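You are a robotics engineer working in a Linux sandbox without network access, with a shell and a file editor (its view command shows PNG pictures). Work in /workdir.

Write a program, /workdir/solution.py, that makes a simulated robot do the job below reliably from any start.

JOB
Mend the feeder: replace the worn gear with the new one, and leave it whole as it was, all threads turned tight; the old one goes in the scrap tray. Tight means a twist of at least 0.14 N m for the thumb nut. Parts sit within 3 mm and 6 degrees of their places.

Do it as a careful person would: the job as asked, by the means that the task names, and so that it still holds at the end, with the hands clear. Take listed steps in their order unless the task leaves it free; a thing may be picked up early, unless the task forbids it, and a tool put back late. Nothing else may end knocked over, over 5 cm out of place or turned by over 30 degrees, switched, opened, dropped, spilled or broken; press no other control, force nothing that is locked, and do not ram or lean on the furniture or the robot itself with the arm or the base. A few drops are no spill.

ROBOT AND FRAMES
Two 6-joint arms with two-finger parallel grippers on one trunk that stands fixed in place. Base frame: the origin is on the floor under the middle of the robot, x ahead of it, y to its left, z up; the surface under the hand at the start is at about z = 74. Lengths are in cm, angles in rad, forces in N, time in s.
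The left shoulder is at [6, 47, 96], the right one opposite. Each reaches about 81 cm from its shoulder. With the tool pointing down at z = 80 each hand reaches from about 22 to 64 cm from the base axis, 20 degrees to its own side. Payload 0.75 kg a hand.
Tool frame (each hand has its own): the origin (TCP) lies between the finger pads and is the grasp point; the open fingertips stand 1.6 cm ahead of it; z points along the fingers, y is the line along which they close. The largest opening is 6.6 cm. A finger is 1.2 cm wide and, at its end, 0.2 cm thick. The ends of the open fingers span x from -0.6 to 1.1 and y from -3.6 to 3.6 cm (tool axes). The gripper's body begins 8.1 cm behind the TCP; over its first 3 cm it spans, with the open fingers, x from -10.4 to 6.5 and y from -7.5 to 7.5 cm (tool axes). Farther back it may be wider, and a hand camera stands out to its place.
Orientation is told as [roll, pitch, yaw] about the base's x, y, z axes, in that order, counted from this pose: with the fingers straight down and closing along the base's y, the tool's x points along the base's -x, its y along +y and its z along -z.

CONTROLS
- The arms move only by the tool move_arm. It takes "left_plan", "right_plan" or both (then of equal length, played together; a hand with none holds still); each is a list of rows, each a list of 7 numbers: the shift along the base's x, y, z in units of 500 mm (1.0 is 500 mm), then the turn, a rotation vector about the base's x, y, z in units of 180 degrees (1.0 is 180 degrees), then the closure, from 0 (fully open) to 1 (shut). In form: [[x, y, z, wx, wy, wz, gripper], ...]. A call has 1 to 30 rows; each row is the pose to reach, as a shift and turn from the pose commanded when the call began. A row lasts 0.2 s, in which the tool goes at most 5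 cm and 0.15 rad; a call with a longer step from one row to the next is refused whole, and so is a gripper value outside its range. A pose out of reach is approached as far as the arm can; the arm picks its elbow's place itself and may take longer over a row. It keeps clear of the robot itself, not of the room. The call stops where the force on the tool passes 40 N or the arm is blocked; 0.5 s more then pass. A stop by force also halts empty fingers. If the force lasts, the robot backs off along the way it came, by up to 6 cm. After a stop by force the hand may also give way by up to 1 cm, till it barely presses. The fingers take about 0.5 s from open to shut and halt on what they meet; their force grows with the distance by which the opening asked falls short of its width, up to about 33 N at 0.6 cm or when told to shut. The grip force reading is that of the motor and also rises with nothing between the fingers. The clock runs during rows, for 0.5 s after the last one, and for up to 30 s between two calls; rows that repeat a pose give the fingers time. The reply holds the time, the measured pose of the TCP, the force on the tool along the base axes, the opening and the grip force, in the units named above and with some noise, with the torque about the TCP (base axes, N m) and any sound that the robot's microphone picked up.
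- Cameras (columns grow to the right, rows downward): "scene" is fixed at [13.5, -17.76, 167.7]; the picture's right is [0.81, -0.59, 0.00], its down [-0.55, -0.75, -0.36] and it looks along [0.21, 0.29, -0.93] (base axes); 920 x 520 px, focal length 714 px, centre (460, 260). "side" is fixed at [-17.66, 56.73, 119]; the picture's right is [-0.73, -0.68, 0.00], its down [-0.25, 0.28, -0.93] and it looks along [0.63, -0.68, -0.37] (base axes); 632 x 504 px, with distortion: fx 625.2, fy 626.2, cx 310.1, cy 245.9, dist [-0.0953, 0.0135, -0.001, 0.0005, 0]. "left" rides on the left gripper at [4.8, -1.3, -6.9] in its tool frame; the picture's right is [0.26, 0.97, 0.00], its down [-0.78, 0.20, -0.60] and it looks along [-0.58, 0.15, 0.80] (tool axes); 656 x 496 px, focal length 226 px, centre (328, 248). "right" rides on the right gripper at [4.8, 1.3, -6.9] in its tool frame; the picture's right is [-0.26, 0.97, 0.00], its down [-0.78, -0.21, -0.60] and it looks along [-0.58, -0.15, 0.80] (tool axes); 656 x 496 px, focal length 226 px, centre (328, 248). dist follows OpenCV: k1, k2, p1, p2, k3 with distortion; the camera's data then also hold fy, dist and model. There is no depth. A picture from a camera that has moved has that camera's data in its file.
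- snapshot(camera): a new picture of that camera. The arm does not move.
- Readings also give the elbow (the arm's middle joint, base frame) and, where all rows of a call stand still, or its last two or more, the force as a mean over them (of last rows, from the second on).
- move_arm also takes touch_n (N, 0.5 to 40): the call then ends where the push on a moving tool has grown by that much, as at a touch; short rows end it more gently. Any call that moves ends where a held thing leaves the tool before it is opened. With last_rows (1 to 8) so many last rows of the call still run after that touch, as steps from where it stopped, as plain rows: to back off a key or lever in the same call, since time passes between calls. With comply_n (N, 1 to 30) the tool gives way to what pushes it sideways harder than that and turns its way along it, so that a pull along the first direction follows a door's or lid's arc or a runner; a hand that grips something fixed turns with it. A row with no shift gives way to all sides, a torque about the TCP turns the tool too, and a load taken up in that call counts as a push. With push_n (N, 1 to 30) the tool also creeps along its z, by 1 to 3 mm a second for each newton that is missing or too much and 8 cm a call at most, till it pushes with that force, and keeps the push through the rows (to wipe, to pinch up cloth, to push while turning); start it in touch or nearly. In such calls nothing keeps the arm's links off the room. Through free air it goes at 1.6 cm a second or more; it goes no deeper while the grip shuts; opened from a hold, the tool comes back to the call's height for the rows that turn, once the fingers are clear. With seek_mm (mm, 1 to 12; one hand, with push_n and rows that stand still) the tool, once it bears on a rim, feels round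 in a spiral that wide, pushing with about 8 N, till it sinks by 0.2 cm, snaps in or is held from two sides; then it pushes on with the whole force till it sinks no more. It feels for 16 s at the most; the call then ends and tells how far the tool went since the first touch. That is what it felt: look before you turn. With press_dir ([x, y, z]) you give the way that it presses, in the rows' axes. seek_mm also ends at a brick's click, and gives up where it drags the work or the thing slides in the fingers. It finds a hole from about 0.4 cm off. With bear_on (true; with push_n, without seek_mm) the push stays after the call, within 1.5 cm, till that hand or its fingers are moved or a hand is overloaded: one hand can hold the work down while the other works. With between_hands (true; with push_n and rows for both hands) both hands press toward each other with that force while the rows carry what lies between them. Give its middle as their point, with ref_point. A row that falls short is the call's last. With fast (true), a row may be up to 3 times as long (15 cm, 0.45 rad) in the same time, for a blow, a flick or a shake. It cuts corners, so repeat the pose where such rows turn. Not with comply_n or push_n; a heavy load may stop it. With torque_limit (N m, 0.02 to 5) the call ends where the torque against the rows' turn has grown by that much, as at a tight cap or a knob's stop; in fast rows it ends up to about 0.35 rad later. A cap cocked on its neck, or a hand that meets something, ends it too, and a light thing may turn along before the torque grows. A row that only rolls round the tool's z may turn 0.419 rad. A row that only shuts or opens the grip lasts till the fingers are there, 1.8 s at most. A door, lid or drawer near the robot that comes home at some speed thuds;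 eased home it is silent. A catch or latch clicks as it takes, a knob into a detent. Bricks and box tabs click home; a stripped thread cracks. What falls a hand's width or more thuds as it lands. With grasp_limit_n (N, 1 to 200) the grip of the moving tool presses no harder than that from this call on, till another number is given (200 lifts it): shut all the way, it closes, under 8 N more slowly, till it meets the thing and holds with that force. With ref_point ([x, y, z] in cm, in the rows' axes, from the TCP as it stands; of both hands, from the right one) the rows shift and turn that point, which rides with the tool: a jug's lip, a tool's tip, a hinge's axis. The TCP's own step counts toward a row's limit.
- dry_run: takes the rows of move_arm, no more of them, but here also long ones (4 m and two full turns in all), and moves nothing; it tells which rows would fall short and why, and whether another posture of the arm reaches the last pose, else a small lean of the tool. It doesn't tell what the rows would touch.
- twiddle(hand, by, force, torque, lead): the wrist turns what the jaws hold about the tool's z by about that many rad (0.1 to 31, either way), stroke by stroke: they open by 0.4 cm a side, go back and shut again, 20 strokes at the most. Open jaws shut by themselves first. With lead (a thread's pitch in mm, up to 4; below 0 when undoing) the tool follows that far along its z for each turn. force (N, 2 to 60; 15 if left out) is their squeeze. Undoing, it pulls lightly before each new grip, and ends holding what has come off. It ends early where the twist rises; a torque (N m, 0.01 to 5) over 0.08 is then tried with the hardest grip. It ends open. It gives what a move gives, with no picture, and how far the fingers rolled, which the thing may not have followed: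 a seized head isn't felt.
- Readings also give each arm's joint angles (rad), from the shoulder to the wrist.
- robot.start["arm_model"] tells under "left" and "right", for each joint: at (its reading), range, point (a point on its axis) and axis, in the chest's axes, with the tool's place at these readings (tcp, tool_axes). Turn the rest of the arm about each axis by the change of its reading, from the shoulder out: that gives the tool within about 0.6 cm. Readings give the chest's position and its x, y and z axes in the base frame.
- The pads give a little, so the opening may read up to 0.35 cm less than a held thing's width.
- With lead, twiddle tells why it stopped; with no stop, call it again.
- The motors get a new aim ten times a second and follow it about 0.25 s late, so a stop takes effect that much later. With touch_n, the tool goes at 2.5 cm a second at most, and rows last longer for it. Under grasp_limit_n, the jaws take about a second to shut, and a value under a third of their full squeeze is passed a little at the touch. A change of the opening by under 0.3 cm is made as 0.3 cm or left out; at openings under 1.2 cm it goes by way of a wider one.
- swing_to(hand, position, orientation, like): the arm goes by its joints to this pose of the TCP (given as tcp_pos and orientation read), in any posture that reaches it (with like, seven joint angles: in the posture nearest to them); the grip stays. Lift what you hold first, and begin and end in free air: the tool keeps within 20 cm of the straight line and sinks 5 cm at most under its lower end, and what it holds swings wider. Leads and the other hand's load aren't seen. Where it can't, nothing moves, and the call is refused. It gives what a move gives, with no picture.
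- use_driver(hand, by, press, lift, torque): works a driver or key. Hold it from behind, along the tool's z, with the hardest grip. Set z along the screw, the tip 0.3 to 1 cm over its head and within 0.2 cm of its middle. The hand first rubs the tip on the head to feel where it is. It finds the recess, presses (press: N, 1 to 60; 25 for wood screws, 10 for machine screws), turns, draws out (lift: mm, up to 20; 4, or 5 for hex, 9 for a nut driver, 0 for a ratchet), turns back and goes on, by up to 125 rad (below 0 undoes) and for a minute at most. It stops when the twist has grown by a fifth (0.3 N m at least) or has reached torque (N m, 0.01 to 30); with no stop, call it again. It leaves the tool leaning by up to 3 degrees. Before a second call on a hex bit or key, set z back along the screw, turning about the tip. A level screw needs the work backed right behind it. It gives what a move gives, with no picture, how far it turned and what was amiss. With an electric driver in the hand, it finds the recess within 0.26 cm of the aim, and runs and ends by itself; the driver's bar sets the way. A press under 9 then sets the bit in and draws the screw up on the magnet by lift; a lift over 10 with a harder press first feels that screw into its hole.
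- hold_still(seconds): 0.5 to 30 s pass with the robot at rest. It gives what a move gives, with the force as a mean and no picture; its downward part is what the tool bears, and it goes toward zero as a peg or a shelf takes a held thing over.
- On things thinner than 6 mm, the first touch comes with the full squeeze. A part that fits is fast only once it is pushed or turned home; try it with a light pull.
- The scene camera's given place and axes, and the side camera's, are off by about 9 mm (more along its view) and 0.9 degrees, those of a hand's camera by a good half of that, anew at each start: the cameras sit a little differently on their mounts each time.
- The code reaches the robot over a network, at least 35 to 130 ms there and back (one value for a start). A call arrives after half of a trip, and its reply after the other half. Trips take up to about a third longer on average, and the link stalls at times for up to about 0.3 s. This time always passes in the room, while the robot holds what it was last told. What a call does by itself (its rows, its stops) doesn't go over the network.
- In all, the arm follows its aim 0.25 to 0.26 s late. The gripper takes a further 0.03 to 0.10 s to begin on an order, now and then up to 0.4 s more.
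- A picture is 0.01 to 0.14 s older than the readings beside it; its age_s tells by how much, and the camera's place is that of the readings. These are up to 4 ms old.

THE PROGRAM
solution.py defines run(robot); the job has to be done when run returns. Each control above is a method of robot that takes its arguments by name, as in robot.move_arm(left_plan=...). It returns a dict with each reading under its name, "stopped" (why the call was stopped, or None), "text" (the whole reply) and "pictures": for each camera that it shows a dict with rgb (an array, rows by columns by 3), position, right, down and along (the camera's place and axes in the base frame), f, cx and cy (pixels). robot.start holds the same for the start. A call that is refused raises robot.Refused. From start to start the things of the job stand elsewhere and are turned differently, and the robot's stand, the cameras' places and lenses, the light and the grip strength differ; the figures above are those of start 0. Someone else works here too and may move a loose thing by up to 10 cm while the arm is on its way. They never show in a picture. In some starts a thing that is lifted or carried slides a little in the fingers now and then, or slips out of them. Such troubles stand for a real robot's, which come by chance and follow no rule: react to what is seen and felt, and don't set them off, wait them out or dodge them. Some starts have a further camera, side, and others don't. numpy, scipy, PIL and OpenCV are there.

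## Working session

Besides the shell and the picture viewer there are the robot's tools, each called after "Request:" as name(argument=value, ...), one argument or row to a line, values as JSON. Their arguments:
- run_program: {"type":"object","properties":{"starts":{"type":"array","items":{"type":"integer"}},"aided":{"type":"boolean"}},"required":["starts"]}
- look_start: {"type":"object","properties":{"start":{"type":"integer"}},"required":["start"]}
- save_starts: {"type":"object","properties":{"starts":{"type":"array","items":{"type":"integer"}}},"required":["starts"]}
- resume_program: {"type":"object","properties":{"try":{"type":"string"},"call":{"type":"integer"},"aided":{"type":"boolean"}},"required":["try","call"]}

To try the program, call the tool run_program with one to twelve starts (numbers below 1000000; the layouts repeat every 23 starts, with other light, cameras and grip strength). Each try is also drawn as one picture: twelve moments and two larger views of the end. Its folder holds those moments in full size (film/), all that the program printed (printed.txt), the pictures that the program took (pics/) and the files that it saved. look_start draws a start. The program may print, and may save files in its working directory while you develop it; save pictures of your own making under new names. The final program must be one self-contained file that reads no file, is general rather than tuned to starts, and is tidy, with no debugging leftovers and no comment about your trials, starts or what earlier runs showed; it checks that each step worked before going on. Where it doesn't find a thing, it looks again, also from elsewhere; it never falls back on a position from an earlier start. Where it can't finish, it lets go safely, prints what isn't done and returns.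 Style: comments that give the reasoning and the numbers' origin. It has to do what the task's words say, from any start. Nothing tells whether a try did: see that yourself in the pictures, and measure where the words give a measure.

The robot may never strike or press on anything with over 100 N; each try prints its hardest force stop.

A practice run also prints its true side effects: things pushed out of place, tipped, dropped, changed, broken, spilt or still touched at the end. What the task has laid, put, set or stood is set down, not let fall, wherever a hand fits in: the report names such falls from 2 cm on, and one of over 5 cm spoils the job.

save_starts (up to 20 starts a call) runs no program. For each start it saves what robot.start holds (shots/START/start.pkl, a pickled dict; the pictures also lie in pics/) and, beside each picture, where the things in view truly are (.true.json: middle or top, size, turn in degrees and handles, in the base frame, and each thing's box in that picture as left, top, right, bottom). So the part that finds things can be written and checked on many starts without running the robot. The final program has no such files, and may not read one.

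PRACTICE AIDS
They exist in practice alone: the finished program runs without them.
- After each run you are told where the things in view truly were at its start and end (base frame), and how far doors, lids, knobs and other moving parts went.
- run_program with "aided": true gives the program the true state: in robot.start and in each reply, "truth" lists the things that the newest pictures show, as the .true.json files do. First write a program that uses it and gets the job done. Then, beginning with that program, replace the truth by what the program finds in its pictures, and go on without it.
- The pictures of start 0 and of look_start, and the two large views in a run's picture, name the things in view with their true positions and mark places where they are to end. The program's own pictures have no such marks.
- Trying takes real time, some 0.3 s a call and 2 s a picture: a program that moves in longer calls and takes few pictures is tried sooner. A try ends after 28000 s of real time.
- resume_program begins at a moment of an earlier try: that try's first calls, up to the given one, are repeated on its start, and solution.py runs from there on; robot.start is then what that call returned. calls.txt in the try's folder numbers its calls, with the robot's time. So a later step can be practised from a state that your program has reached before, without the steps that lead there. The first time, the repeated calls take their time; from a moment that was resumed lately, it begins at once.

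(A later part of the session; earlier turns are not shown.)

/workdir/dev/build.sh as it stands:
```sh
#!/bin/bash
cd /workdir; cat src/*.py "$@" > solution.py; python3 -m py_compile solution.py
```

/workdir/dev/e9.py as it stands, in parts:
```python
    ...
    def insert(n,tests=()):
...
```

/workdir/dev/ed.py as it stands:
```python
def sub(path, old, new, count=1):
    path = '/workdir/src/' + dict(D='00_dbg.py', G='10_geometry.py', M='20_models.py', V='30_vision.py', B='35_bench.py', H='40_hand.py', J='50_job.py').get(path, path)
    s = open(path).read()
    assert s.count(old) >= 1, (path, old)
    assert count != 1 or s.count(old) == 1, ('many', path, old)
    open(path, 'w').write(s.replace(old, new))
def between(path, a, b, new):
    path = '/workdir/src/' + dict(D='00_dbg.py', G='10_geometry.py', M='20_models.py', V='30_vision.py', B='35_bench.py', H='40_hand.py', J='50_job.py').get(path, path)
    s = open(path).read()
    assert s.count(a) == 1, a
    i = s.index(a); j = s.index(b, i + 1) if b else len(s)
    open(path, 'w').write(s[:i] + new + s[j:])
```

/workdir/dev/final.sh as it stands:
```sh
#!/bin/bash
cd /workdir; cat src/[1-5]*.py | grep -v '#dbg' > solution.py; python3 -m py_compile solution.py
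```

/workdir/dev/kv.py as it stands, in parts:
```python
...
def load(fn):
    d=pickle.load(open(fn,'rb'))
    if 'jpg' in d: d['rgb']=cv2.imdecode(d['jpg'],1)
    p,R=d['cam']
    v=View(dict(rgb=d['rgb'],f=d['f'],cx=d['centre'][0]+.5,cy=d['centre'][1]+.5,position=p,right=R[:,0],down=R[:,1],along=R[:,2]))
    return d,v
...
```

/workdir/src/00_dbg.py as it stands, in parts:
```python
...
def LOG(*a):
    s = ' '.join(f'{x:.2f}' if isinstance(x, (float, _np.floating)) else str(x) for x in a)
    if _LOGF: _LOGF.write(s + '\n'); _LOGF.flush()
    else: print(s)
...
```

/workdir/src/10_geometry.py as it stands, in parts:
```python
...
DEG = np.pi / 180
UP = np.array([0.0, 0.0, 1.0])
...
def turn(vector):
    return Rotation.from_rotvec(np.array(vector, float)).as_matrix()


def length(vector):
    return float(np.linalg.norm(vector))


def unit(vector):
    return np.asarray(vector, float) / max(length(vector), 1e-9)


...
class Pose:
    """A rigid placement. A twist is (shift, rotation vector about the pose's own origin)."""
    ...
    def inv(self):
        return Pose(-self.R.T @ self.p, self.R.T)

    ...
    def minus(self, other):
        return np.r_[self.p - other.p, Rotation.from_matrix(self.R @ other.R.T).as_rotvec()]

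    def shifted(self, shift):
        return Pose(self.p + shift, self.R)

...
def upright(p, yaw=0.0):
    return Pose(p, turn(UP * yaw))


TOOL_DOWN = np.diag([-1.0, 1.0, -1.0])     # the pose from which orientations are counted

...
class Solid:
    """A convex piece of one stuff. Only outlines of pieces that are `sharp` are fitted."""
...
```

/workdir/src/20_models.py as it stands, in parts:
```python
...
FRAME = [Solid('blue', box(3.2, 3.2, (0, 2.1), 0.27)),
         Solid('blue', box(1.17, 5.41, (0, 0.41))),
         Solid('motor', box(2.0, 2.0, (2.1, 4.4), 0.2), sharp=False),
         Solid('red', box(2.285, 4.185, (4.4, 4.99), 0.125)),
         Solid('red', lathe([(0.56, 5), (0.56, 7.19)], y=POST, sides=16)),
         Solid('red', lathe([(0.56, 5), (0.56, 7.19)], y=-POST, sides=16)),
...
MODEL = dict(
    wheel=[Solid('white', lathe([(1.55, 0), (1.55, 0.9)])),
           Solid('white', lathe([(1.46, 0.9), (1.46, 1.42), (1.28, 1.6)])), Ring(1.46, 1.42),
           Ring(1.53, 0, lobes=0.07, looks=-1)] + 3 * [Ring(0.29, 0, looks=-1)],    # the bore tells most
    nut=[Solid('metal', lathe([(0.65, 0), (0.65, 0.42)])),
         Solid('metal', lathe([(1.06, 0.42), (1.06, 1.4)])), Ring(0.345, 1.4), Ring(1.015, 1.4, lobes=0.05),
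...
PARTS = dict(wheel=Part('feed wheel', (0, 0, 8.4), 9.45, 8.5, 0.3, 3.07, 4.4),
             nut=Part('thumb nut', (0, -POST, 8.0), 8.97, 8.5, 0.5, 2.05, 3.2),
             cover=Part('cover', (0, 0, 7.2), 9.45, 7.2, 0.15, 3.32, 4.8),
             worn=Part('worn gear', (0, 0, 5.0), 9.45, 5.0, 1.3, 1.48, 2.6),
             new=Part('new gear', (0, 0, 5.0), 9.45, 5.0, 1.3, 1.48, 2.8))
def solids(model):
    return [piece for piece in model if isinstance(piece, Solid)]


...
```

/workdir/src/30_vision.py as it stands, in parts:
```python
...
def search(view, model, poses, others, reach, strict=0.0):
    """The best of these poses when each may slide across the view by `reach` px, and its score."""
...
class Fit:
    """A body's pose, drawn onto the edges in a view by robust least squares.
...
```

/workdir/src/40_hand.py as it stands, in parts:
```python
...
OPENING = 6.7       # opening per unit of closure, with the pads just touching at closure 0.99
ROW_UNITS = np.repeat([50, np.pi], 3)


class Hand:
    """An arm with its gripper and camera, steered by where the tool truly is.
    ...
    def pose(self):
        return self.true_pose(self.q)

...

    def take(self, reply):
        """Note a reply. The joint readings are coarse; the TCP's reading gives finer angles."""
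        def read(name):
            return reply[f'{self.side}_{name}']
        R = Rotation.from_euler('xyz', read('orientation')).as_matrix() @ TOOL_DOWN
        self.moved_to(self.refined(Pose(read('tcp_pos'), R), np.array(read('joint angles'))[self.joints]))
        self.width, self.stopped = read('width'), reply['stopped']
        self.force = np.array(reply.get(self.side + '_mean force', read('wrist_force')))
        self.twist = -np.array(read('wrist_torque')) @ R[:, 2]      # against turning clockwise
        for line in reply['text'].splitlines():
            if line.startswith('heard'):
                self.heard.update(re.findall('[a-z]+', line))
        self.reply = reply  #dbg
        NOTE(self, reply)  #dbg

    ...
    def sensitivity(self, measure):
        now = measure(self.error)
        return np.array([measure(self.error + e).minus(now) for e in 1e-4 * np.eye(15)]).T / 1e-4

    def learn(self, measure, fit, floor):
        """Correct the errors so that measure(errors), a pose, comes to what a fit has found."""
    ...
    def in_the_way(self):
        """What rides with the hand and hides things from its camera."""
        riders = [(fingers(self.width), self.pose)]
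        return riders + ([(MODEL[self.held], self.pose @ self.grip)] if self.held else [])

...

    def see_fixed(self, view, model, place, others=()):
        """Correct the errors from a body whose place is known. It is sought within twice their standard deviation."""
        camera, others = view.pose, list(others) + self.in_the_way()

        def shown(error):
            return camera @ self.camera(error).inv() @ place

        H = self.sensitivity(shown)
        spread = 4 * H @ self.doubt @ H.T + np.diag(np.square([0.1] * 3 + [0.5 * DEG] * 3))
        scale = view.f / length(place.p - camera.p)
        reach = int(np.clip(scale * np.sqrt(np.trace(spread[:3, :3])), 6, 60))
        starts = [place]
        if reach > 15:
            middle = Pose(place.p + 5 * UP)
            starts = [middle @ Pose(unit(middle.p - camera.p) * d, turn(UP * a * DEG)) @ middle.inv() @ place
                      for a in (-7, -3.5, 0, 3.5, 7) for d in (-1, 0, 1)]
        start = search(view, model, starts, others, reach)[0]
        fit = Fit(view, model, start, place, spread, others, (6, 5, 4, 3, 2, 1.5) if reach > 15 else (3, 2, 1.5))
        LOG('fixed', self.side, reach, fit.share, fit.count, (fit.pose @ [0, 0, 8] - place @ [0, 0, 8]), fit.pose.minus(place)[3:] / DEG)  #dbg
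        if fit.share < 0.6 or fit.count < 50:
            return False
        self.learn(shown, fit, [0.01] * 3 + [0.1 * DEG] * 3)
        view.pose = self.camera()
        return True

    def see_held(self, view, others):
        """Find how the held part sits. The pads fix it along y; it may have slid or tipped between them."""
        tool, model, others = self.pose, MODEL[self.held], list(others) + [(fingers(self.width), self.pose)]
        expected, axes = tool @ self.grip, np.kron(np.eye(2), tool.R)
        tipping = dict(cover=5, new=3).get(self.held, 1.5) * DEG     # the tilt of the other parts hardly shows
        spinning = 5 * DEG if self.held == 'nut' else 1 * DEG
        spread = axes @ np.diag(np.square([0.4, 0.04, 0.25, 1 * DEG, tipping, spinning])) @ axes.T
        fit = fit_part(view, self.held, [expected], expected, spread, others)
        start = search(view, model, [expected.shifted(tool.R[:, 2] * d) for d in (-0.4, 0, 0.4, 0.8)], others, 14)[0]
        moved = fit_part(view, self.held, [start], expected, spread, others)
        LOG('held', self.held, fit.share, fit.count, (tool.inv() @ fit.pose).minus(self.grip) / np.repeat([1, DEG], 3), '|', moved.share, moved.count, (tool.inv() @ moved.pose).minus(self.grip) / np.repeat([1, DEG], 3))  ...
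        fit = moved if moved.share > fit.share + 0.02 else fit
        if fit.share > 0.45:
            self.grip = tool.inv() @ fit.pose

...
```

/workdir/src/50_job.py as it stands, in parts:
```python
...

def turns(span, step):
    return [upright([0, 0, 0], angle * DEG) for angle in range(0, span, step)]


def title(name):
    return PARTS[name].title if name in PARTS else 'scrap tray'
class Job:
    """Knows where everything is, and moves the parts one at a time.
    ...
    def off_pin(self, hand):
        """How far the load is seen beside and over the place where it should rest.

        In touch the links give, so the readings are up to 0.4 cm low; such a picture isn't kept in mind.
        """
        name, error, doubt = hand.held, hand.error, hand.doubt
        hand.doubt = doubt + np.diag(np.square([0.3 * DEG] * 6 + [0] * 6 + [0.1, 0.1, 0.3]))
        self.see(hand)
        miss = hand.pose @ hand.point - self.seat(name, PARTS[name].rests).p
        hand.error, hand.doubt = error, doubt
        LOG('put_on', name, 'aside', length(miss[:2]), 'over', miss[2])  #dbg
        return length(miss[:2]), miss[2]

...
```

```bash
cd /workdir/dev; python3 - <<'E'
from ed import sub, between
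between('H', "    def see_fixed(self, view, model, place, others=()):", "    def see_held", '''    def see_fixed(self, view, model, place, others=()):
        """Correct the errors from the feeder, whose place is known. It is sought within twice their deviation."""
        camera, others = view.pose, list(others) + self.in_the_way()

        def shown(error):
            return camera @ self.camera(error).inv() @ place

        def sought(doubt):
            H = self.sensitivity(shown)
            spread = 4 * H @ doubt @ H.T + np.diag(np.square([0.1] * 3 + [0.5 * DEG] * 3))
            scale = view.f / length(place.p - camera.p)
            reach = int(np.clip(scale * np.sqrt(np.trace(spread[:3, :3])), 6, 60))
            starts = [place]
            if reach > 15:
                middle = Pose(place.p + 5 * UP)
                starts = [middle @ Pose(unit(middle.p - camera.p) * d, turn(UP * a * DEG)) @ middle.inv() @ place
                          for a in (-7, -3.5, 0, 3.5, 7) for d in (-1, 0, 1)]
            start = search(view, model, starts, others, reach)[0]
            self.reach = reach  #dbg
            return Fit(view, model, start, place, spread, others, (6, 5, 4, 3, 2, 1.5) if reach > 15 else (3, 2, 1.5))

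        fit = sought(self.doubt)
        # From right over the feeder, 0.85 or more of its outline fits. If less does, the errors were learnt wrongly.
        if fit.share < 0.8 and length((self.pose.p - place.p)[:2]) < 6:
            wider = sought(self.doubt + 4 * LAPSE)
            LOG('WIDER', fit.share, wider.share)  #dbg
            if wider.share > 0.85:
                fit, self.doubt = wider, self.doubt + 4 * LAPSE
        LOG('fixed', self.side, self.reach, fit.share, fit.count, (fit.pose @ [0, 0, 8] - place @ [0, 0, 8]), fit.pose.minus(place)[3:] / DEG)  #dbg
        if fit.share < 0.6 or fit.count < 50:
            return False
        self.learn(shown, fit, [0.01] * 3 + [0.1 * DEG] * 3)
        view.pose = self.camera()
        return True

''')
sub('H', '''ROW_UNITS = np.repeat([50, np.pi], 3)
''', '''ROW_UNITS = np.repeat([50, np.pi], 3)
# Added to a hand's doubt of its errors (see Hand), this lets the tool be about 0.4 cm from where it is thought.
LAPSE = np.diag(np.square([0.3 * DEG] * 6 + [0] * 6 + [0.1, 0.1, 0.3]))
''')
sub('J', "hand.doubt = doubt + np.diag(np.square([0.3 * DEG] * 6 + [0] * 6 + [0.1, 0.1, 0.3]))", "hand.doubt = doubt + LAPSE")
E
cd ..; cat src/[1-5]*.py | grep -v '#dbg' | awk 'length>120 {print length": "$0}'
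cat > dev/x_lapse.py <<'E'


# dev: a wrongly learnt error before each insertion
_put_on, _rng = Job.put_on, np.random.default_rng(3)
def _spoilt(self, hand):
    a = _rng.uniform(0, 7)
    hand.error[12:14] += _rng.uniform(0.5, 1.3) * np.array([np.cos(a), np.sin(a)])
    LOG('SPOILT', hand.error[12:14])
    _put_on(self, hand)
Job.put_on = _spoilt
E
dev/build.sh dev/x_lapse.py
```

```text
(no output)
```

Request:
run_program(
  starts=[1112,1113],
  aided=true,
)

```text
start 1112: the program ran to its end; ended at 1082 s after 930 calls; force stops 0; side effects: none; picture: runs/033_start1112/film.png
truly, at the start (base frame, cm): new gear middle [30.3, 11.9, 75.4], turned -108.0 degrees; feeder cover middle [41.0, 0.0, 81.6], turned -90.0 degrees; thumb nut middle [41.0, -3.3, 82.7], turned -90.0 degrees; feed wheel middle [41.0, 0.0, 83.2], turned -90.0 degrees; worn gear middle [41.0, 0.0, 80.0], turned -90.0 degrees; scrap tray top [35.7, -16.1, 74.4], turned -76.0 degrees; spares dish middle [30.3, 11.9, 74.6], turned -108.0 degrees; blue fuse middle [37.5, 30.2, 75.8], turned -90.0 degrees; scrap tray middle [35.7, -16.1, 75.1], turned -76.0 degrees; terminal block middle [43.0, 30.2, 75.8], turned -90.0 degrees; red fuse middle [37.5, 35.8, 75.8], turned -90.0 degrees; module stand middle [43.0, 33.0, 74.7], turned -90.0 degrees; terminal block middle [43.0, 35.8, 75.8], turned -90.0 degrees; memory card middle [48.5, 33.0, 76.2], turned -90.0 degrees; feeder leaflet middle [66.6, 1.1, 87.3], turned -89.0 degrees
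truly, at the end (base frame, cm): new gear middle [41.0, 0.0, 80.0], turned 145.0 degrees; feeder cover middle [41.0, 0.0, 81.6], turned -91.0 degrees; thumb nut middle [41.0, -3.3, 82.7], turned -114.0 degrees; feed wheel middle [41.0, 0.0, 83.2], turned -91.0 degrees; worn gear middle [35.6, -15.8, 75.4], turned -92.0 degrees; scrap tray top [35.6, -16.1, 74.4], turned -75.0 degrees; red fuse middle [37.5, 35.8, 75.8], turned -90.0 degrees; blue fuse middle [37.5, 30.2, 75.8], turned -90.0 degrees; terminal block middle [43.0, 35.8, 75.8], turned -90.0 degrees; terminal block middle [43.0, 30.2, 75.8], turned -90.0 degrees; module stand middle [43.0, 33.0, 74.7], turned -90.0 degrees; memory card middle [48.5, 33.0, 76.2], turned -90.0 degrees; scrap tray middle [35.6, -16.1, 75.1], turned -75.0 degrees; spares dish middle [30.4, 12.1, 74.6], turned -107.0 degrees; controller leaflet middle [67.4, 54.0, 87.3], turned -90.0 degrees
Trying again: the thumb nut does not go on.
Trying again: the thumb nut slipped out of the fingers.
Trying again: the thumb nut is not where it was.
Trying again: the thumb nut is not where it was.
Trying again: the thumb nut slipped out of the fingers.

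start 1113: the program ran to its end; ended at 760 s after 718 calls; force stops 0; side effects: none; picture: runs/033_start1113/film.png
truly, at the start (base frame, cm): new gear middle [29.9, 15.5, 75.4], turned -106.0 degrees; feeder cover middle [46.0, 10.0, 81.6], turned -90.0 degrees; thumb nut middle [46.0, 6.7, 82.7], turned -90.0 degrees; feed wheel middle [46.0, 10.0, 83.2], turned -90.0 degrees; worn gear middle [46.0, 10.0, 80.0], turned -90.0 degrees; scrap tray top [43.6, -6.0, 74.4], turned -31.0 degrees; scrap tray middle [43.6, -6.0, 75.1], turned -31.0 degrees; spares dish middle [29.9, 15.5, 74.6], turned -106.0 degrees; blue fuse middle [42.5, 40.2, 75.8], turned -90.0 degrees; terminal block middle [48.0, 40.2, 75.8], turned -90.0 degrees; red fuse middle [42.5, 45.8, 75.8], turned -90.0 degrees; feeder leaflet middle [70.0, 16.4, 87.3], turned -86.0 degrees
truly, at the end (base frame, cm): new gear middle [46.0, 10.0, 80.0], turned -105.0 degrees; feeder cover middle [46.0, 10.0, 81.6], turned -89.0 degrees; thumb nut middle [46.0, 6.7, 82.7], turned -174.0 degrees; feed wheel middle [46.0, 10.0, 83.2], turned -86.0 degrees; worn gear middle [43.5, -5.9, 75.4], turned -90.0 degrees; scrap tray top [43.6, -6.0, 74.4], turned -31.0 degrees; red fuse middle [42.5, 45.8, 75.8], turned -90.0 degrees; blue fuse middle [42.5, 40.2, 75.8], turned -90.0 degrees; terminal block middle [48.0, 45.8, 75.8], turned -90.0 degrees; terminal block middle [48.0, 40.2, 75.8], turned -90.0 degrees; fan bridge middle [32.0, 64.0, 74.7], turned -87.0 degrees; module stand middle [48.0, 43.0, 74.7], turned -90.0 degrees; memory card middle [53.5, 43.0, 76.2], turned -90.0 degrees; spares dish middle [29.8, 15.5, 74.6], turned -106.0 degrees; printer controller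 middle [48.5, 64.0, 76.5], turned -90.0 degrees
```

```bash
cd /workdir; for s in 1112 1113; do echo == $s; grep -E -A4 '^SPOILT' runs/033_start$s/log.txt | grep -E '^(SPOILT|WIDER|fixed|      TRUE)' | cut -c1-150; done; echo; n=$(grep -n 'MOVE put on nut' runs/033_start1112/log.txt | head -1 | cut -d: -f1); tail -n +$n runs/033_start1112/log.txt | grep -E '^(MOVE|MISHAP|spot|held|fixed|put_on|lay |felt|sits|shut|PIC|      TRUE|WIDER|SPOILT|NOTE|sight)' | cut -c1-200 | head -130
```

```text
== 1112
SPOILT [ 0.49 -0.52]
fixed right 6 0.84 190 [0.29 0.3  0.08] [1.03 0.21 0.12]
      TRUE new [-0.5  -0.4  11.71] est-true [ 0.07  0.15 -0.02] yaw 145.00 tilt 0 est tilt 0.80
SPOILT [ 1.23 -1.45]
WIDER 0.39 0.96
fixed right 28 0.96 69 [ 0.76 -0.81 -0.24] [ 0.77  0.4  -0.11]
      TRUE cover [-1.   0.6 11.9] est-true [0.07 0.15 0.17] yaw -90.00 tilt 0 est tilt 0.37
SPOILT [ 1.26 -0.63]
WIDER 0.08 0.52
fixed right 29 0.08 25 [ 0.18  0.24 -0.01] [ 0.19  0.04 -0.02]
      TRUE nut [-1.   -4.   11.31] est-true [0.97 0.65 0.04] yaw 80.00 tilt 0 est tilt 0.53
SPOILT [ 0.73 -0.97]
SPOILT [ 0.97 -1.51]
fixed right 17 0.97 225 [-0.01 -0.03  0.32] [ 0.25  0.96 -0.52]
      TRUE nut [ 0.   -3.2  11.11] est-true [ 0.    0.07 -0.03] yaw -117.00 tilt 1 est tilt 1.01
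SPOILT [ 0.08 -1.17]
WIDER 0.66 0.95
fixed right 28 0.95 174 [-0.96  0.17 -0.11] [-0.14  0.19 -0.22]
      TRUE wheel [ 0.8  0.  12.2] est-true [ 0.02 -0.06 -0.04] yaw -90.00 tilt 0 est tilt 1.51
== 1113
SPOILT [0.24 1.08]
fixed left 6 0.98 247 [0.4  0.4  0.12] [ 0.09 -0.11 -0.01]
      TRUE new [-0.6  -0.5  11.61] est-true [0.15 0.04 0.01] yaw -105.00 tilt 1 est tilt 0.72
SPOILT [1.03 0.39]
WIDER 0.19 0.91
fixed left 28 0.91 20 [ 0.56 -0.55  0.17] [-0.91 -0.97  0.02]
      TRUE cover [-0.7  0.8 12. ] est-true [ 0.64 -0.59  0.05] yaw -89.00 tilt 0 est tilt 1.29
SPOILT [1.41 1.24]
WIDER 0.35 0.98
fixed left 29 0.98 273 [ 0.95  0.48 -0.03] [-0.31  0.85 -0.28]
      TRUE nut [-1.   -3.3  11.31] est-true [ 0.05 -0.11 -0.05] yaw -178.00 tilt 0 est tilt 0.58
SPOILT [0.2  0.92]
WIDER 0.75 0.97
fixed left 28 0.97 204 [-0.53 -0.12  0.01] [0.1  0.01 0.02]
      TRUE wheel [ 0.5  0.3 12.2] est-true [ 0.06 -0.09 -0.16] yaw -87.00 tilt 0 est tilt 0.50

MOVE put on nut #431
fixed right 6 0.97 185 [-0.08 -0.27 -0.07] [ 0.1  -0.12  0.27]
PIC k038_nut_pick_up
spot nut 1.79 tilt 0.00 [-11.62   3.02  -0.07] moved [ 0.3  -0.01  0.  ]
      TRUE nut [-11.6    3.     0.01] est-true [-0.02  0.02 -0.08] yaw 80.00 tilt 0 est tilt 0.00
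fixed right 6 0.75 76 [-0.12 -0.06  0.04] [ 0.48 -0.65 -0.72]
PIC k039_nut_pick_up
spot nut 1.78 tilt 0.00 [-11.59   3.01  -0.06] moved [ 0.03 -0.01  0.01]
      TRUE nut [-11.6    3.     0.01] est-true [ 0.01  0.01 -0.07] yaw 80.00 tilt 0 est tilt 0.00
shut #447 p [-11.6    2.75   0.5 ] off [-0.01 -0.01] lean [-0.2  0.4] B 3.5 F [-1  0] tw -0.03 w 2.06 q2 1.04 lead [ -3  -9 -12  -4   3  -3]
SPOILT [ 1.26 -0.63]
WIDER 0.08 0.52
fixed right 29 0.08 25 [ 0.18  0.24 -0.01] [ 0.19  0.04 -0.02]
held nut 0.97 62 [ 0.   -0.01 -0.07  0.03  0.29  5.63] | 0.97 62 [ 0.   -0.01 -0.07  0.04  0.29  5.63]
      TRUE nut [-1.   -4.   11.31] est-true [0.97 0.65 0.04] yaw 80.00 tilt 0 est tilt 0.53
PIC k040_nut_put_on
WIDER 0.22 0.64
fixed right 31 0.22 55 [0.48 0.24 0.04] [ 0.05  0.23 -0.15]
held nut 0.95 61 [ 0.   -0.   -0.01  0.21 -0.15  0.23] | 0.95 61 [ 0.   -0.   -0.01  0.21 -0.15  0.23]
      TRUE nut [-1.   -4.    9.91] est-true [0.92 0.72 0.02] yaw 85.00 tilt 0 est tilt 0.52
PIC k041_nut_put_on
fixed right 17 0.84 264 [0.94 0.22 0.06] [ 1.11  0.   -0.06]
held nut 0.94 60 [-0.   -0.01 -0.01  0.37 -0.17  0.67] | 0.94 60 [-0.   -0.01 -0.01  0.37 -0.17  0.66]
      TRUE nut [-1.1  -4.    8.31] est-true [0.06 0.51 0.07] yaw 86.00 tilt 0 est tilt 1.02
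PIC k042_nut_off_pin
put_on nut aside 1.03 over -0.12
WIDER 0.28 0.66
fixed right 31 0.28 84 [0.48 0.08 0.09] [ 0.16 -0.08  0.02]
held nut 0.95 61 [-0.01 -0.    0.02  0.15 -0.18 -0.42] | 0.95 61 [-0.01 -0.    0.02  0.15 -0.18 -0.42]
      TRUE nut [-1.   -4.    9.71] est-true [0.88 0.71 0.04] yaw 86.00 tilt 0 est tilt 0.64
PIC k043_nut_put_on
fixed right 17 0.83 271 [0.93 0.24 0.09] [ 1.21 -0.05 -0.06]
held nut 0.94 60 [-0.   -0.01  0.    0.21 -0.07  0.55] | 0.94 60 [-0.   -0.01  0.    0.2  -0.07  0.54]
      TRUE nut [-1.1  -4.    8.31] est-true [0.06 0.48 0.04] yaw 86.00 tilt 0 est tilt 1.32
PIC k044_nut_off_pin
put_on nut aside 1.04 over -0.15
WIDER 0.18 0.66
fixed right 32 0.18 57 [0.46 0.04 0.22] [ 0.16 -0.75 -0.26]
held nut 0.97 61 [-0.01 -0.    0.02  0.05  0.03 -0.55] | 0.97 61 [-0.01 -0.    0.02  0.05  0.03 -0.54]
      TRUE nut [-1.1  -4.1   9.51] est-true [0.99 0.67 0.02] yaw 86.00 tilt 0 est tilt 1.01
PIC k045_nut_put_on
fixed right 17 0.84 271 [0.94 0.22 0.07] [ 1.15 -0.03 -0.01]
held nut 0.95 61 [ 0.   -0.01 -0.02  0.18 -0.05  0.79] | 0.95 61 [ 0.   -0.01 -0.02  0.18 -0.05  0.78]
      TRUE nut [-1.   -3.9   8.51] est-true [0.04 0.47 0.  ] yaw 86.00 tilt 1 est tilt 1.11
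PIC k046_nut_off_pin
put_on nut aside 0.95 over 0.01
MISHAP the thumb nut does not go on #522
MOVE get clear of nut #522
MOVE lay down nut #528
lay nut [-11.65   2.89   0.  ] 89.43 lean 0.08 tilt 1.14 margin 2.00 False room 4.59
NOTE 529 right stopped in row 30 (right hand): the held thing left the tool; the commanded pose is now the measured one ['stopped in row 30 (right hand): the held thing left the tool; the commanded po
MISHAP the thumb nut slipped out of the fingers #529
MOVE get clear of nut #529
MOVE find nut #533
PIC k047_scene
sight nut ['0.92 [-11.72   6.53]', '0.91 [-11.72   6.78]', '0.91 [-11.73   6.53]', '0.86 [-11.17   5.59]', '0.74 [-11.72   6.53]']
MOVE put on nut #536
fixed right 9 0.77 80 [ 0.55  0.29 -0.13] [ 0.23 -0.62  0.66]
PIC k048_nut_pick_up
spot nut 1.52 tilt 180.00 [-11.76   6.64   1.51] moved [-0.04  0.12  1.51]
MOVE put on nut #540
fixed right 6 0.21 5 [-0.13 -0.2   0.03] [-0.04 -0.25 -0.2 ]
PIC k049_nut_pick_up
spot nut 1.80 tilt 180.00 [-11.77   7.29   1.56] moved [-0.01  0.65  0.05]
fixed right 6 0.19 5 [ 0.08 -0.03  0.09] [-0.04 -0.06 -0.01]
PIC k050_nut_pick_up
spot nut 1.86 tilt 180.00 [-11.69   7.33   1.6 ] moved [0.08 0.04 0.04]
shut #562 p [-11.64   7.24   0.5 ] off [ 0.05 -0.09] lean [ -0.3 -27.7] B -1.2 F [3 5] tw 0.03 w 2.08 q2 1.47 lead [ -1 -35  -5  12  -4  -9]
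lay nut [  9.35 -17.11   0.  ] 89.43 lean 38.00 tilt 113.14 margin 2.00 True room 6.25
fixed right 7 0.00 1 [0.13 0.03 0.05] [ 0.08 -0.02 -0.06]
held nut 0.92 98 [-0.14 -0.    0.04  0.33 -0.33  3.11] | 0.93 99 [-0.14 -0.    0.03  0.33 -0.31  3.14]
      TRUE nut [  7.9  -18.3    2.81] est-true [1.66 1.64 0.46] yaw -85.00 tilt 115 est tilt 112.85
PIC k051_nut_lay_aside
fixed right 7 0.00 0 [-0.42 -0.11  0.84] [1.67 0.68 0.92]
PIC k052_nut_set_down
spot nut 1.27 tilt 90.00 [  9.61 -18.03   1.19] moved [ 0.25 -0.91  1.19]
      TRUE nut [  8.2  -19.4    0.41] est-true [1.53 2.05 0.09] yaw 169.00 tilt 90 est tilt 90.00
MOVE put on nut #581
fixed right 8 0.00 0 [-0.79 -1.53 -1.4 ] [-4.91 -2.38  5.39]
PIC k053_nut_pick_up
spot nut 0.84 tilt 90.00 [  9.31 -17.37   1.2 ] moved [-0.3   0.66  0.02]
      TRUE nut [  8.2  -19.4    0.41] est-true [0.95 1.36 0.1 ] yaw 169.00 tilt 90 est tilt 90.00
MISHAP the thumb nut is not where it was #586
MOVE get clear of nut #586
MOVE find nut #592
PIC k054_scene
sight nut ['0.91 [  7.88 -20.2 ]', '0.89 [  8.62 -20.03]', '0.65 [  8.09 -19.34]', '0.65 [  8.09 -19.34]', '0.25 [-10.33 -20.94]']
      TRUE nut [  8.2  -19.4    0.41] est-true [-0.23 -0.25 -0.41] yaw 169.00 tilt 90 est tilt 0.00
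MOVE put on nut #595
fixed right 8 0.24 9 [0.15 0.1  0.02] [ 0.11 -0.29 -0.14]
PIC k055_nut_pick_up
spot nut 1.27 tilt 90.00 [  9.5  -18.9    1.13] moved [1.53 0.75 1.13]
      TRUE nut [  8.2  -19.4    0.41] est-true [1.44 1.18 0.03] yaw 169.00 tilt 90 est tilt 90.00
MOVE put on nut #599
fixed right 9 0.08 6 [-0.26 -0.21 -0.41] [-0.47 -0.    0.28]
PIC k056_nut_pick_up
spot nut 0.99 tilt 90.00 [  8.97 -17.75   1.13] moved [-0.53  1.14  0.  ]
      TRUE nut [  8.2  -19.4    0.41] est-true [1.46 1.66 0.03] yaw 169.00 tilt 90 est tilt 90.00
MISHAP the thumb nut is not where it was #603
MOVE get clear of nut #603
MOVE find nut #609
PIC k057_scene
sight nut ['0.92 [  7.88 -20.2 ]', '0.89 [  8.63 -20.01]', '0.66 [  8.1  -19.33]', '0.66 [  8.1  -19.33]', '0.27 [-10.3  -21.06]']
      TRUE nut [  8.2  -19.4    0.41] est-true [-0.23 -0.25 -0.41] yaw 169.00 tilt 90 est tilt 0.00
MOVE put on nut #612
fixed right 10 0.17 8 [0.88 0.37 0.5 ] [ 0.95 -0.7  -0.68]
PIC k058_nut_pick_up
spot nut 1.26 tilt 90.00 [  9.49 -18.87   1.14] moved [1.52 0.78 1.14]
      TRUE nut [  8.2  -19.4    0.41] est-true [1.43 1.2  0.04] yaw 169.00 tilt 90 est tilt 90.00
MOVE put on nut #616
fixed right 13 0.00 0 [-0.87 -1.52 -1.41] [-4.72 -2.16  5.24]
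PIC k059_nut_pick_up
spot nut 1.20 tilt 90.00 [  8.98 -19.09   1.17] moved [-0.51 -0.22  0.03]
      TRUE nut [  8.2  -19.4    0.41] est-true [0.92 0.98 0.07] yaw 169.00 tilt 90 est tilt 90.00
fixed right 13 0.00 0 [-1.79 -2.64 -2.58] [-8.22 -4.66 10.47]
PIC k060_nut_pick_up
spot nut 1.23 tilt 90.00 [  9.06 -19.11   1.22] moved [ 0.09 -0.02  0.05]
      TRUE nut [  8.2  -19.4    0.41] est-true [1.02 0.96 0.12] yaw 169.00 tilt 90 est tilt 90.00
shut #635 p [  9.17 -18.78   0.8 ] off [ 0.02 -0.04] lean [ 4.5 18.4] B -1.2 F [6 5] tw 0.03 w 2.06 q2 0.94 lead [ -3 -37 -10   0   5   3]
lay nut [  5.35 -11.11   0.  ] -90.57 lean 38.00 tilt 32.64 margin 0.70 False room 5.26
fixed right 15 0.12 26 [ 0.66 -0.1   0.39] [ 0.08 -1.34 -0.06]
held nut 0.97 64 [ 0.   -0.03 -0.13  8.53 -0.55 -2.35] | 0.97 64 [ 0.   -0.03 -0.13  8.52 -0.55 -2.35]
      TRUE nut [  4.2  -12.8    2.81] est-true [1.33 1.61 0.47] yaw 125.00 tilt 35 est tilt 32.91
PIC k061_nut_lay_aside
fixed right 15 0.18 45 [0.74 0.   0.31] [ 0.82 -0.    0.29]
PIC k062_nut_set_down
spot nut 1.58 tilt 0.00 [  4.97 -11.47   0.13] moved [-0.51 -0.64  0.13]
      TRUE nut [  3.8  -13.2    0.01] est-true [1.17 1.73 0.12] yaw 118.00 tilt 0 est tilt 0.00
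MOVE put on nut #654
fixed right 16 0.36 49 [ 0.74  0.43 -0.14] [ 1.44 -0.35 -1.54]
```

```bash
cd /workdir/dev; python3 - <<'E'
from ed import sub, between
sub('H', '''# Added to a hand's doubt of its errors (see Hand), this lets the tool be about 0.4 cm from where it is thought.
LAPSE = np.diag(np.square([0.3 * DEG] * 6 + [0] * 6 + [0.1, 0.1, 0.3]))
''', '')
sub('J', "hand.doubt = doubt + LAPSE", "hand.doubt = hand.widened([0.1, 0.1, 0.3])")
sub('H', '''            wider = sought(self.doubt + 4 * LAPSE)
''', '''            doubt = self.widened([0.7] * 3)
            wider = sought(doubt)
''')
sub('H', '''            if wider.share > 0.85:
                fit, self.doubt = wider, self.doubt + 4 * LAPSE
''', '''            if wider.share > max(fit.share + 0.15, 0.75):
                fit, self.doubt = wider, doubt
''')
sub('H', '''    def take(self, reply):''', '''    def widened(self, shift):
        """The doubt of the errors, were the arm also off by about this shift and each joint by 0.3 degrees."""
        return self.doubt + np.diag(np.square([0.3 * DEG] * 6 + [0] * 6 + shift))

    def take(self, reply):''')
E
cd ..; cat > dev/h5.py <<'E'
import sys, glob
fs=sys.argv[1:]
sys.argv=['x']; sys.path.insert(0,'dev')
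from kv import *
exec(open('/workdir/src/40_hand.py').read())
class R: start=pickle.load(open('shots/8/start.pkl','rb'))
for fn in fs:
    d,v=load(fn); F=Pose(*d['F'])
    h=Hand(R,d['side']); h.q=d['q']; h.error=d['error'].copy(); h.width=d['width']; h.held=d['held']; h.grip=Pose(*d['grip'])
    h.doubt=np.eye(15)*1e-6
    h.error[12:]+=Pose(*d['tool']).p-h.pose.p
    v.pose=h.camera(); p=h.pose.p
    fm=FRAME+[Solid(s.stuff,s.points+PARTS[n].seat,s.sharp and n=='cover') for n in d['on'] for s in solids(MODEL[n])]
    print(h.see_fixed(v,fm,F),h.pose.p-p)
E
python3 dev/h5.py runs/033_start1112/k04[0135]_*.pkl
```

```text
WIDER 0.13 0.52
fixed right 29 0.13 39 [0.09 0.25 0.02] [-0.1   0.16 -0.13]
False [0. 0. 0.]
WIDER 0.21 0.65
fixed right 32 0.21 64 [0.47 0.22 0.12] [-0.16  0.34 -0.38]
False [0. 0. 0.]
WIDER 0.21 0.63
fixed right 32 0.21 53 [0.47 0.06 0.18] [-0.03 -0.05 -0.3 ]
False [0. 0. 0.]
WIDER 0.21 0.65
fixed right 32 0.21 67 [0.52 0.03 0.24] [ 0.21 -0.23 -0.27]
False [0. 0. 0.]
```

```bash
cd /workdir/dev; python3 - <<'E'
from ed import sub
sub('H', '''            starts = [place]
            if reach > 15:
''', '''            starts = [place]
            if reach > 15:      # so far off, the outline's size, turn and parallax differ too
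''')
sub('H', '''                          for a in (-7, -3.5, 0, 3.5, 7) for d in (-1, 0, 1)]
''', '''                          for a in (-7, -3.5, 0, 3.5, 7) for d in (-1, 0, 1)]
                starts += [place.shifted(0.9 * way.R[0]) for way in turns(360, 45)]
''')
sub('J', '''def turns(span, step):
    return [upright([0, 0, 0], angle * DEG) for angle in range(0, span, step)]


''', '')
sub('G', '''TOOL_DOWN = np.diag(''', '''def turns(span, step):
    return [upright([0, 0, 0], angle * DEG) for angle in range(0, span, step)]


TOOL_DOWN = np.diag(''')
E
cd ..; python3 dev/h5.py runs/033_start1112/k04[0135]_*.pkl runs/032_start1111/k13[3468]_*.pkl
```

```text
WIDER 0.13 0.98
fixed right 29 0.98 248 [0.88 0.66 0.13] [0.66 0.01 0.08]
True [-0.88 -0.64 -0.11]
WIDER 0.21 0.69
fixed right 32 0.21 64 [0.47 0.22 0.12] [-0.16  0.34 -0.38]
False [0. 0. 0.]
WIDER 0.21 0.96
fixed right 32 0.96 266 [0.89 0.67 0.11] [ 0.79 -0.05  0.08]
True [-0.88 -0.66 -0.09]
WIDER 0.21 0.80
fixed right 32 0.80 255 [0.91 0.02 0.1 ] [ 0.98 -0.1   0.02]
True [-0.9  -0.03 -0.08]
WIDER 0.57 0.96
fixed right 28 0.96 180 [ 0.22  0.67 -0.01] [-0.26  0.06 -0.54]
True [-0.23 -0.68  0.02]
WIDER 0.62 0.97
fixed right 31 0.97 218 [0.13 0.65 0.  ] [-0.22  0.1  -0.27]
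True [-0.14 -0.66 -0.  ]
WIDER 0.57 0.96
fixed right 30 0.96 215 [0.13 0.64 0.  ] [-0.22  0.05 -0.27]
True [-0.13 -0.65  0.  ]
WIDER 0.61 0.97
fixed right 31 0.97 218 [ 0.14  0.67 -0.03] [ 0.04  0.03 -0.02]
True [-0.14 -0.67  0.03]
```

```bash
cd /workdir/dev; python3 - <<'E'
from ed import sub
sub('H', "if wider.share > max(fit.share + 0.15, 0.75):", "if wider.share > 0.85:")
E
cd ..; cp -r src src_034; dev/final.sh; awk 'length>120 {print length": "$0}' solution.py; grep -nE 'dbg|LOG|KEEP|TRUTH|STATE|NOTE|FAULT|truth|open\(|pickle' solution.py; python3 -c "import solution"; wc -l solution.py; md5sum solution.py
```

```text
1726 solution.py
0641bd0e148e2b8e78e3af2a6259c061  solution.py
```

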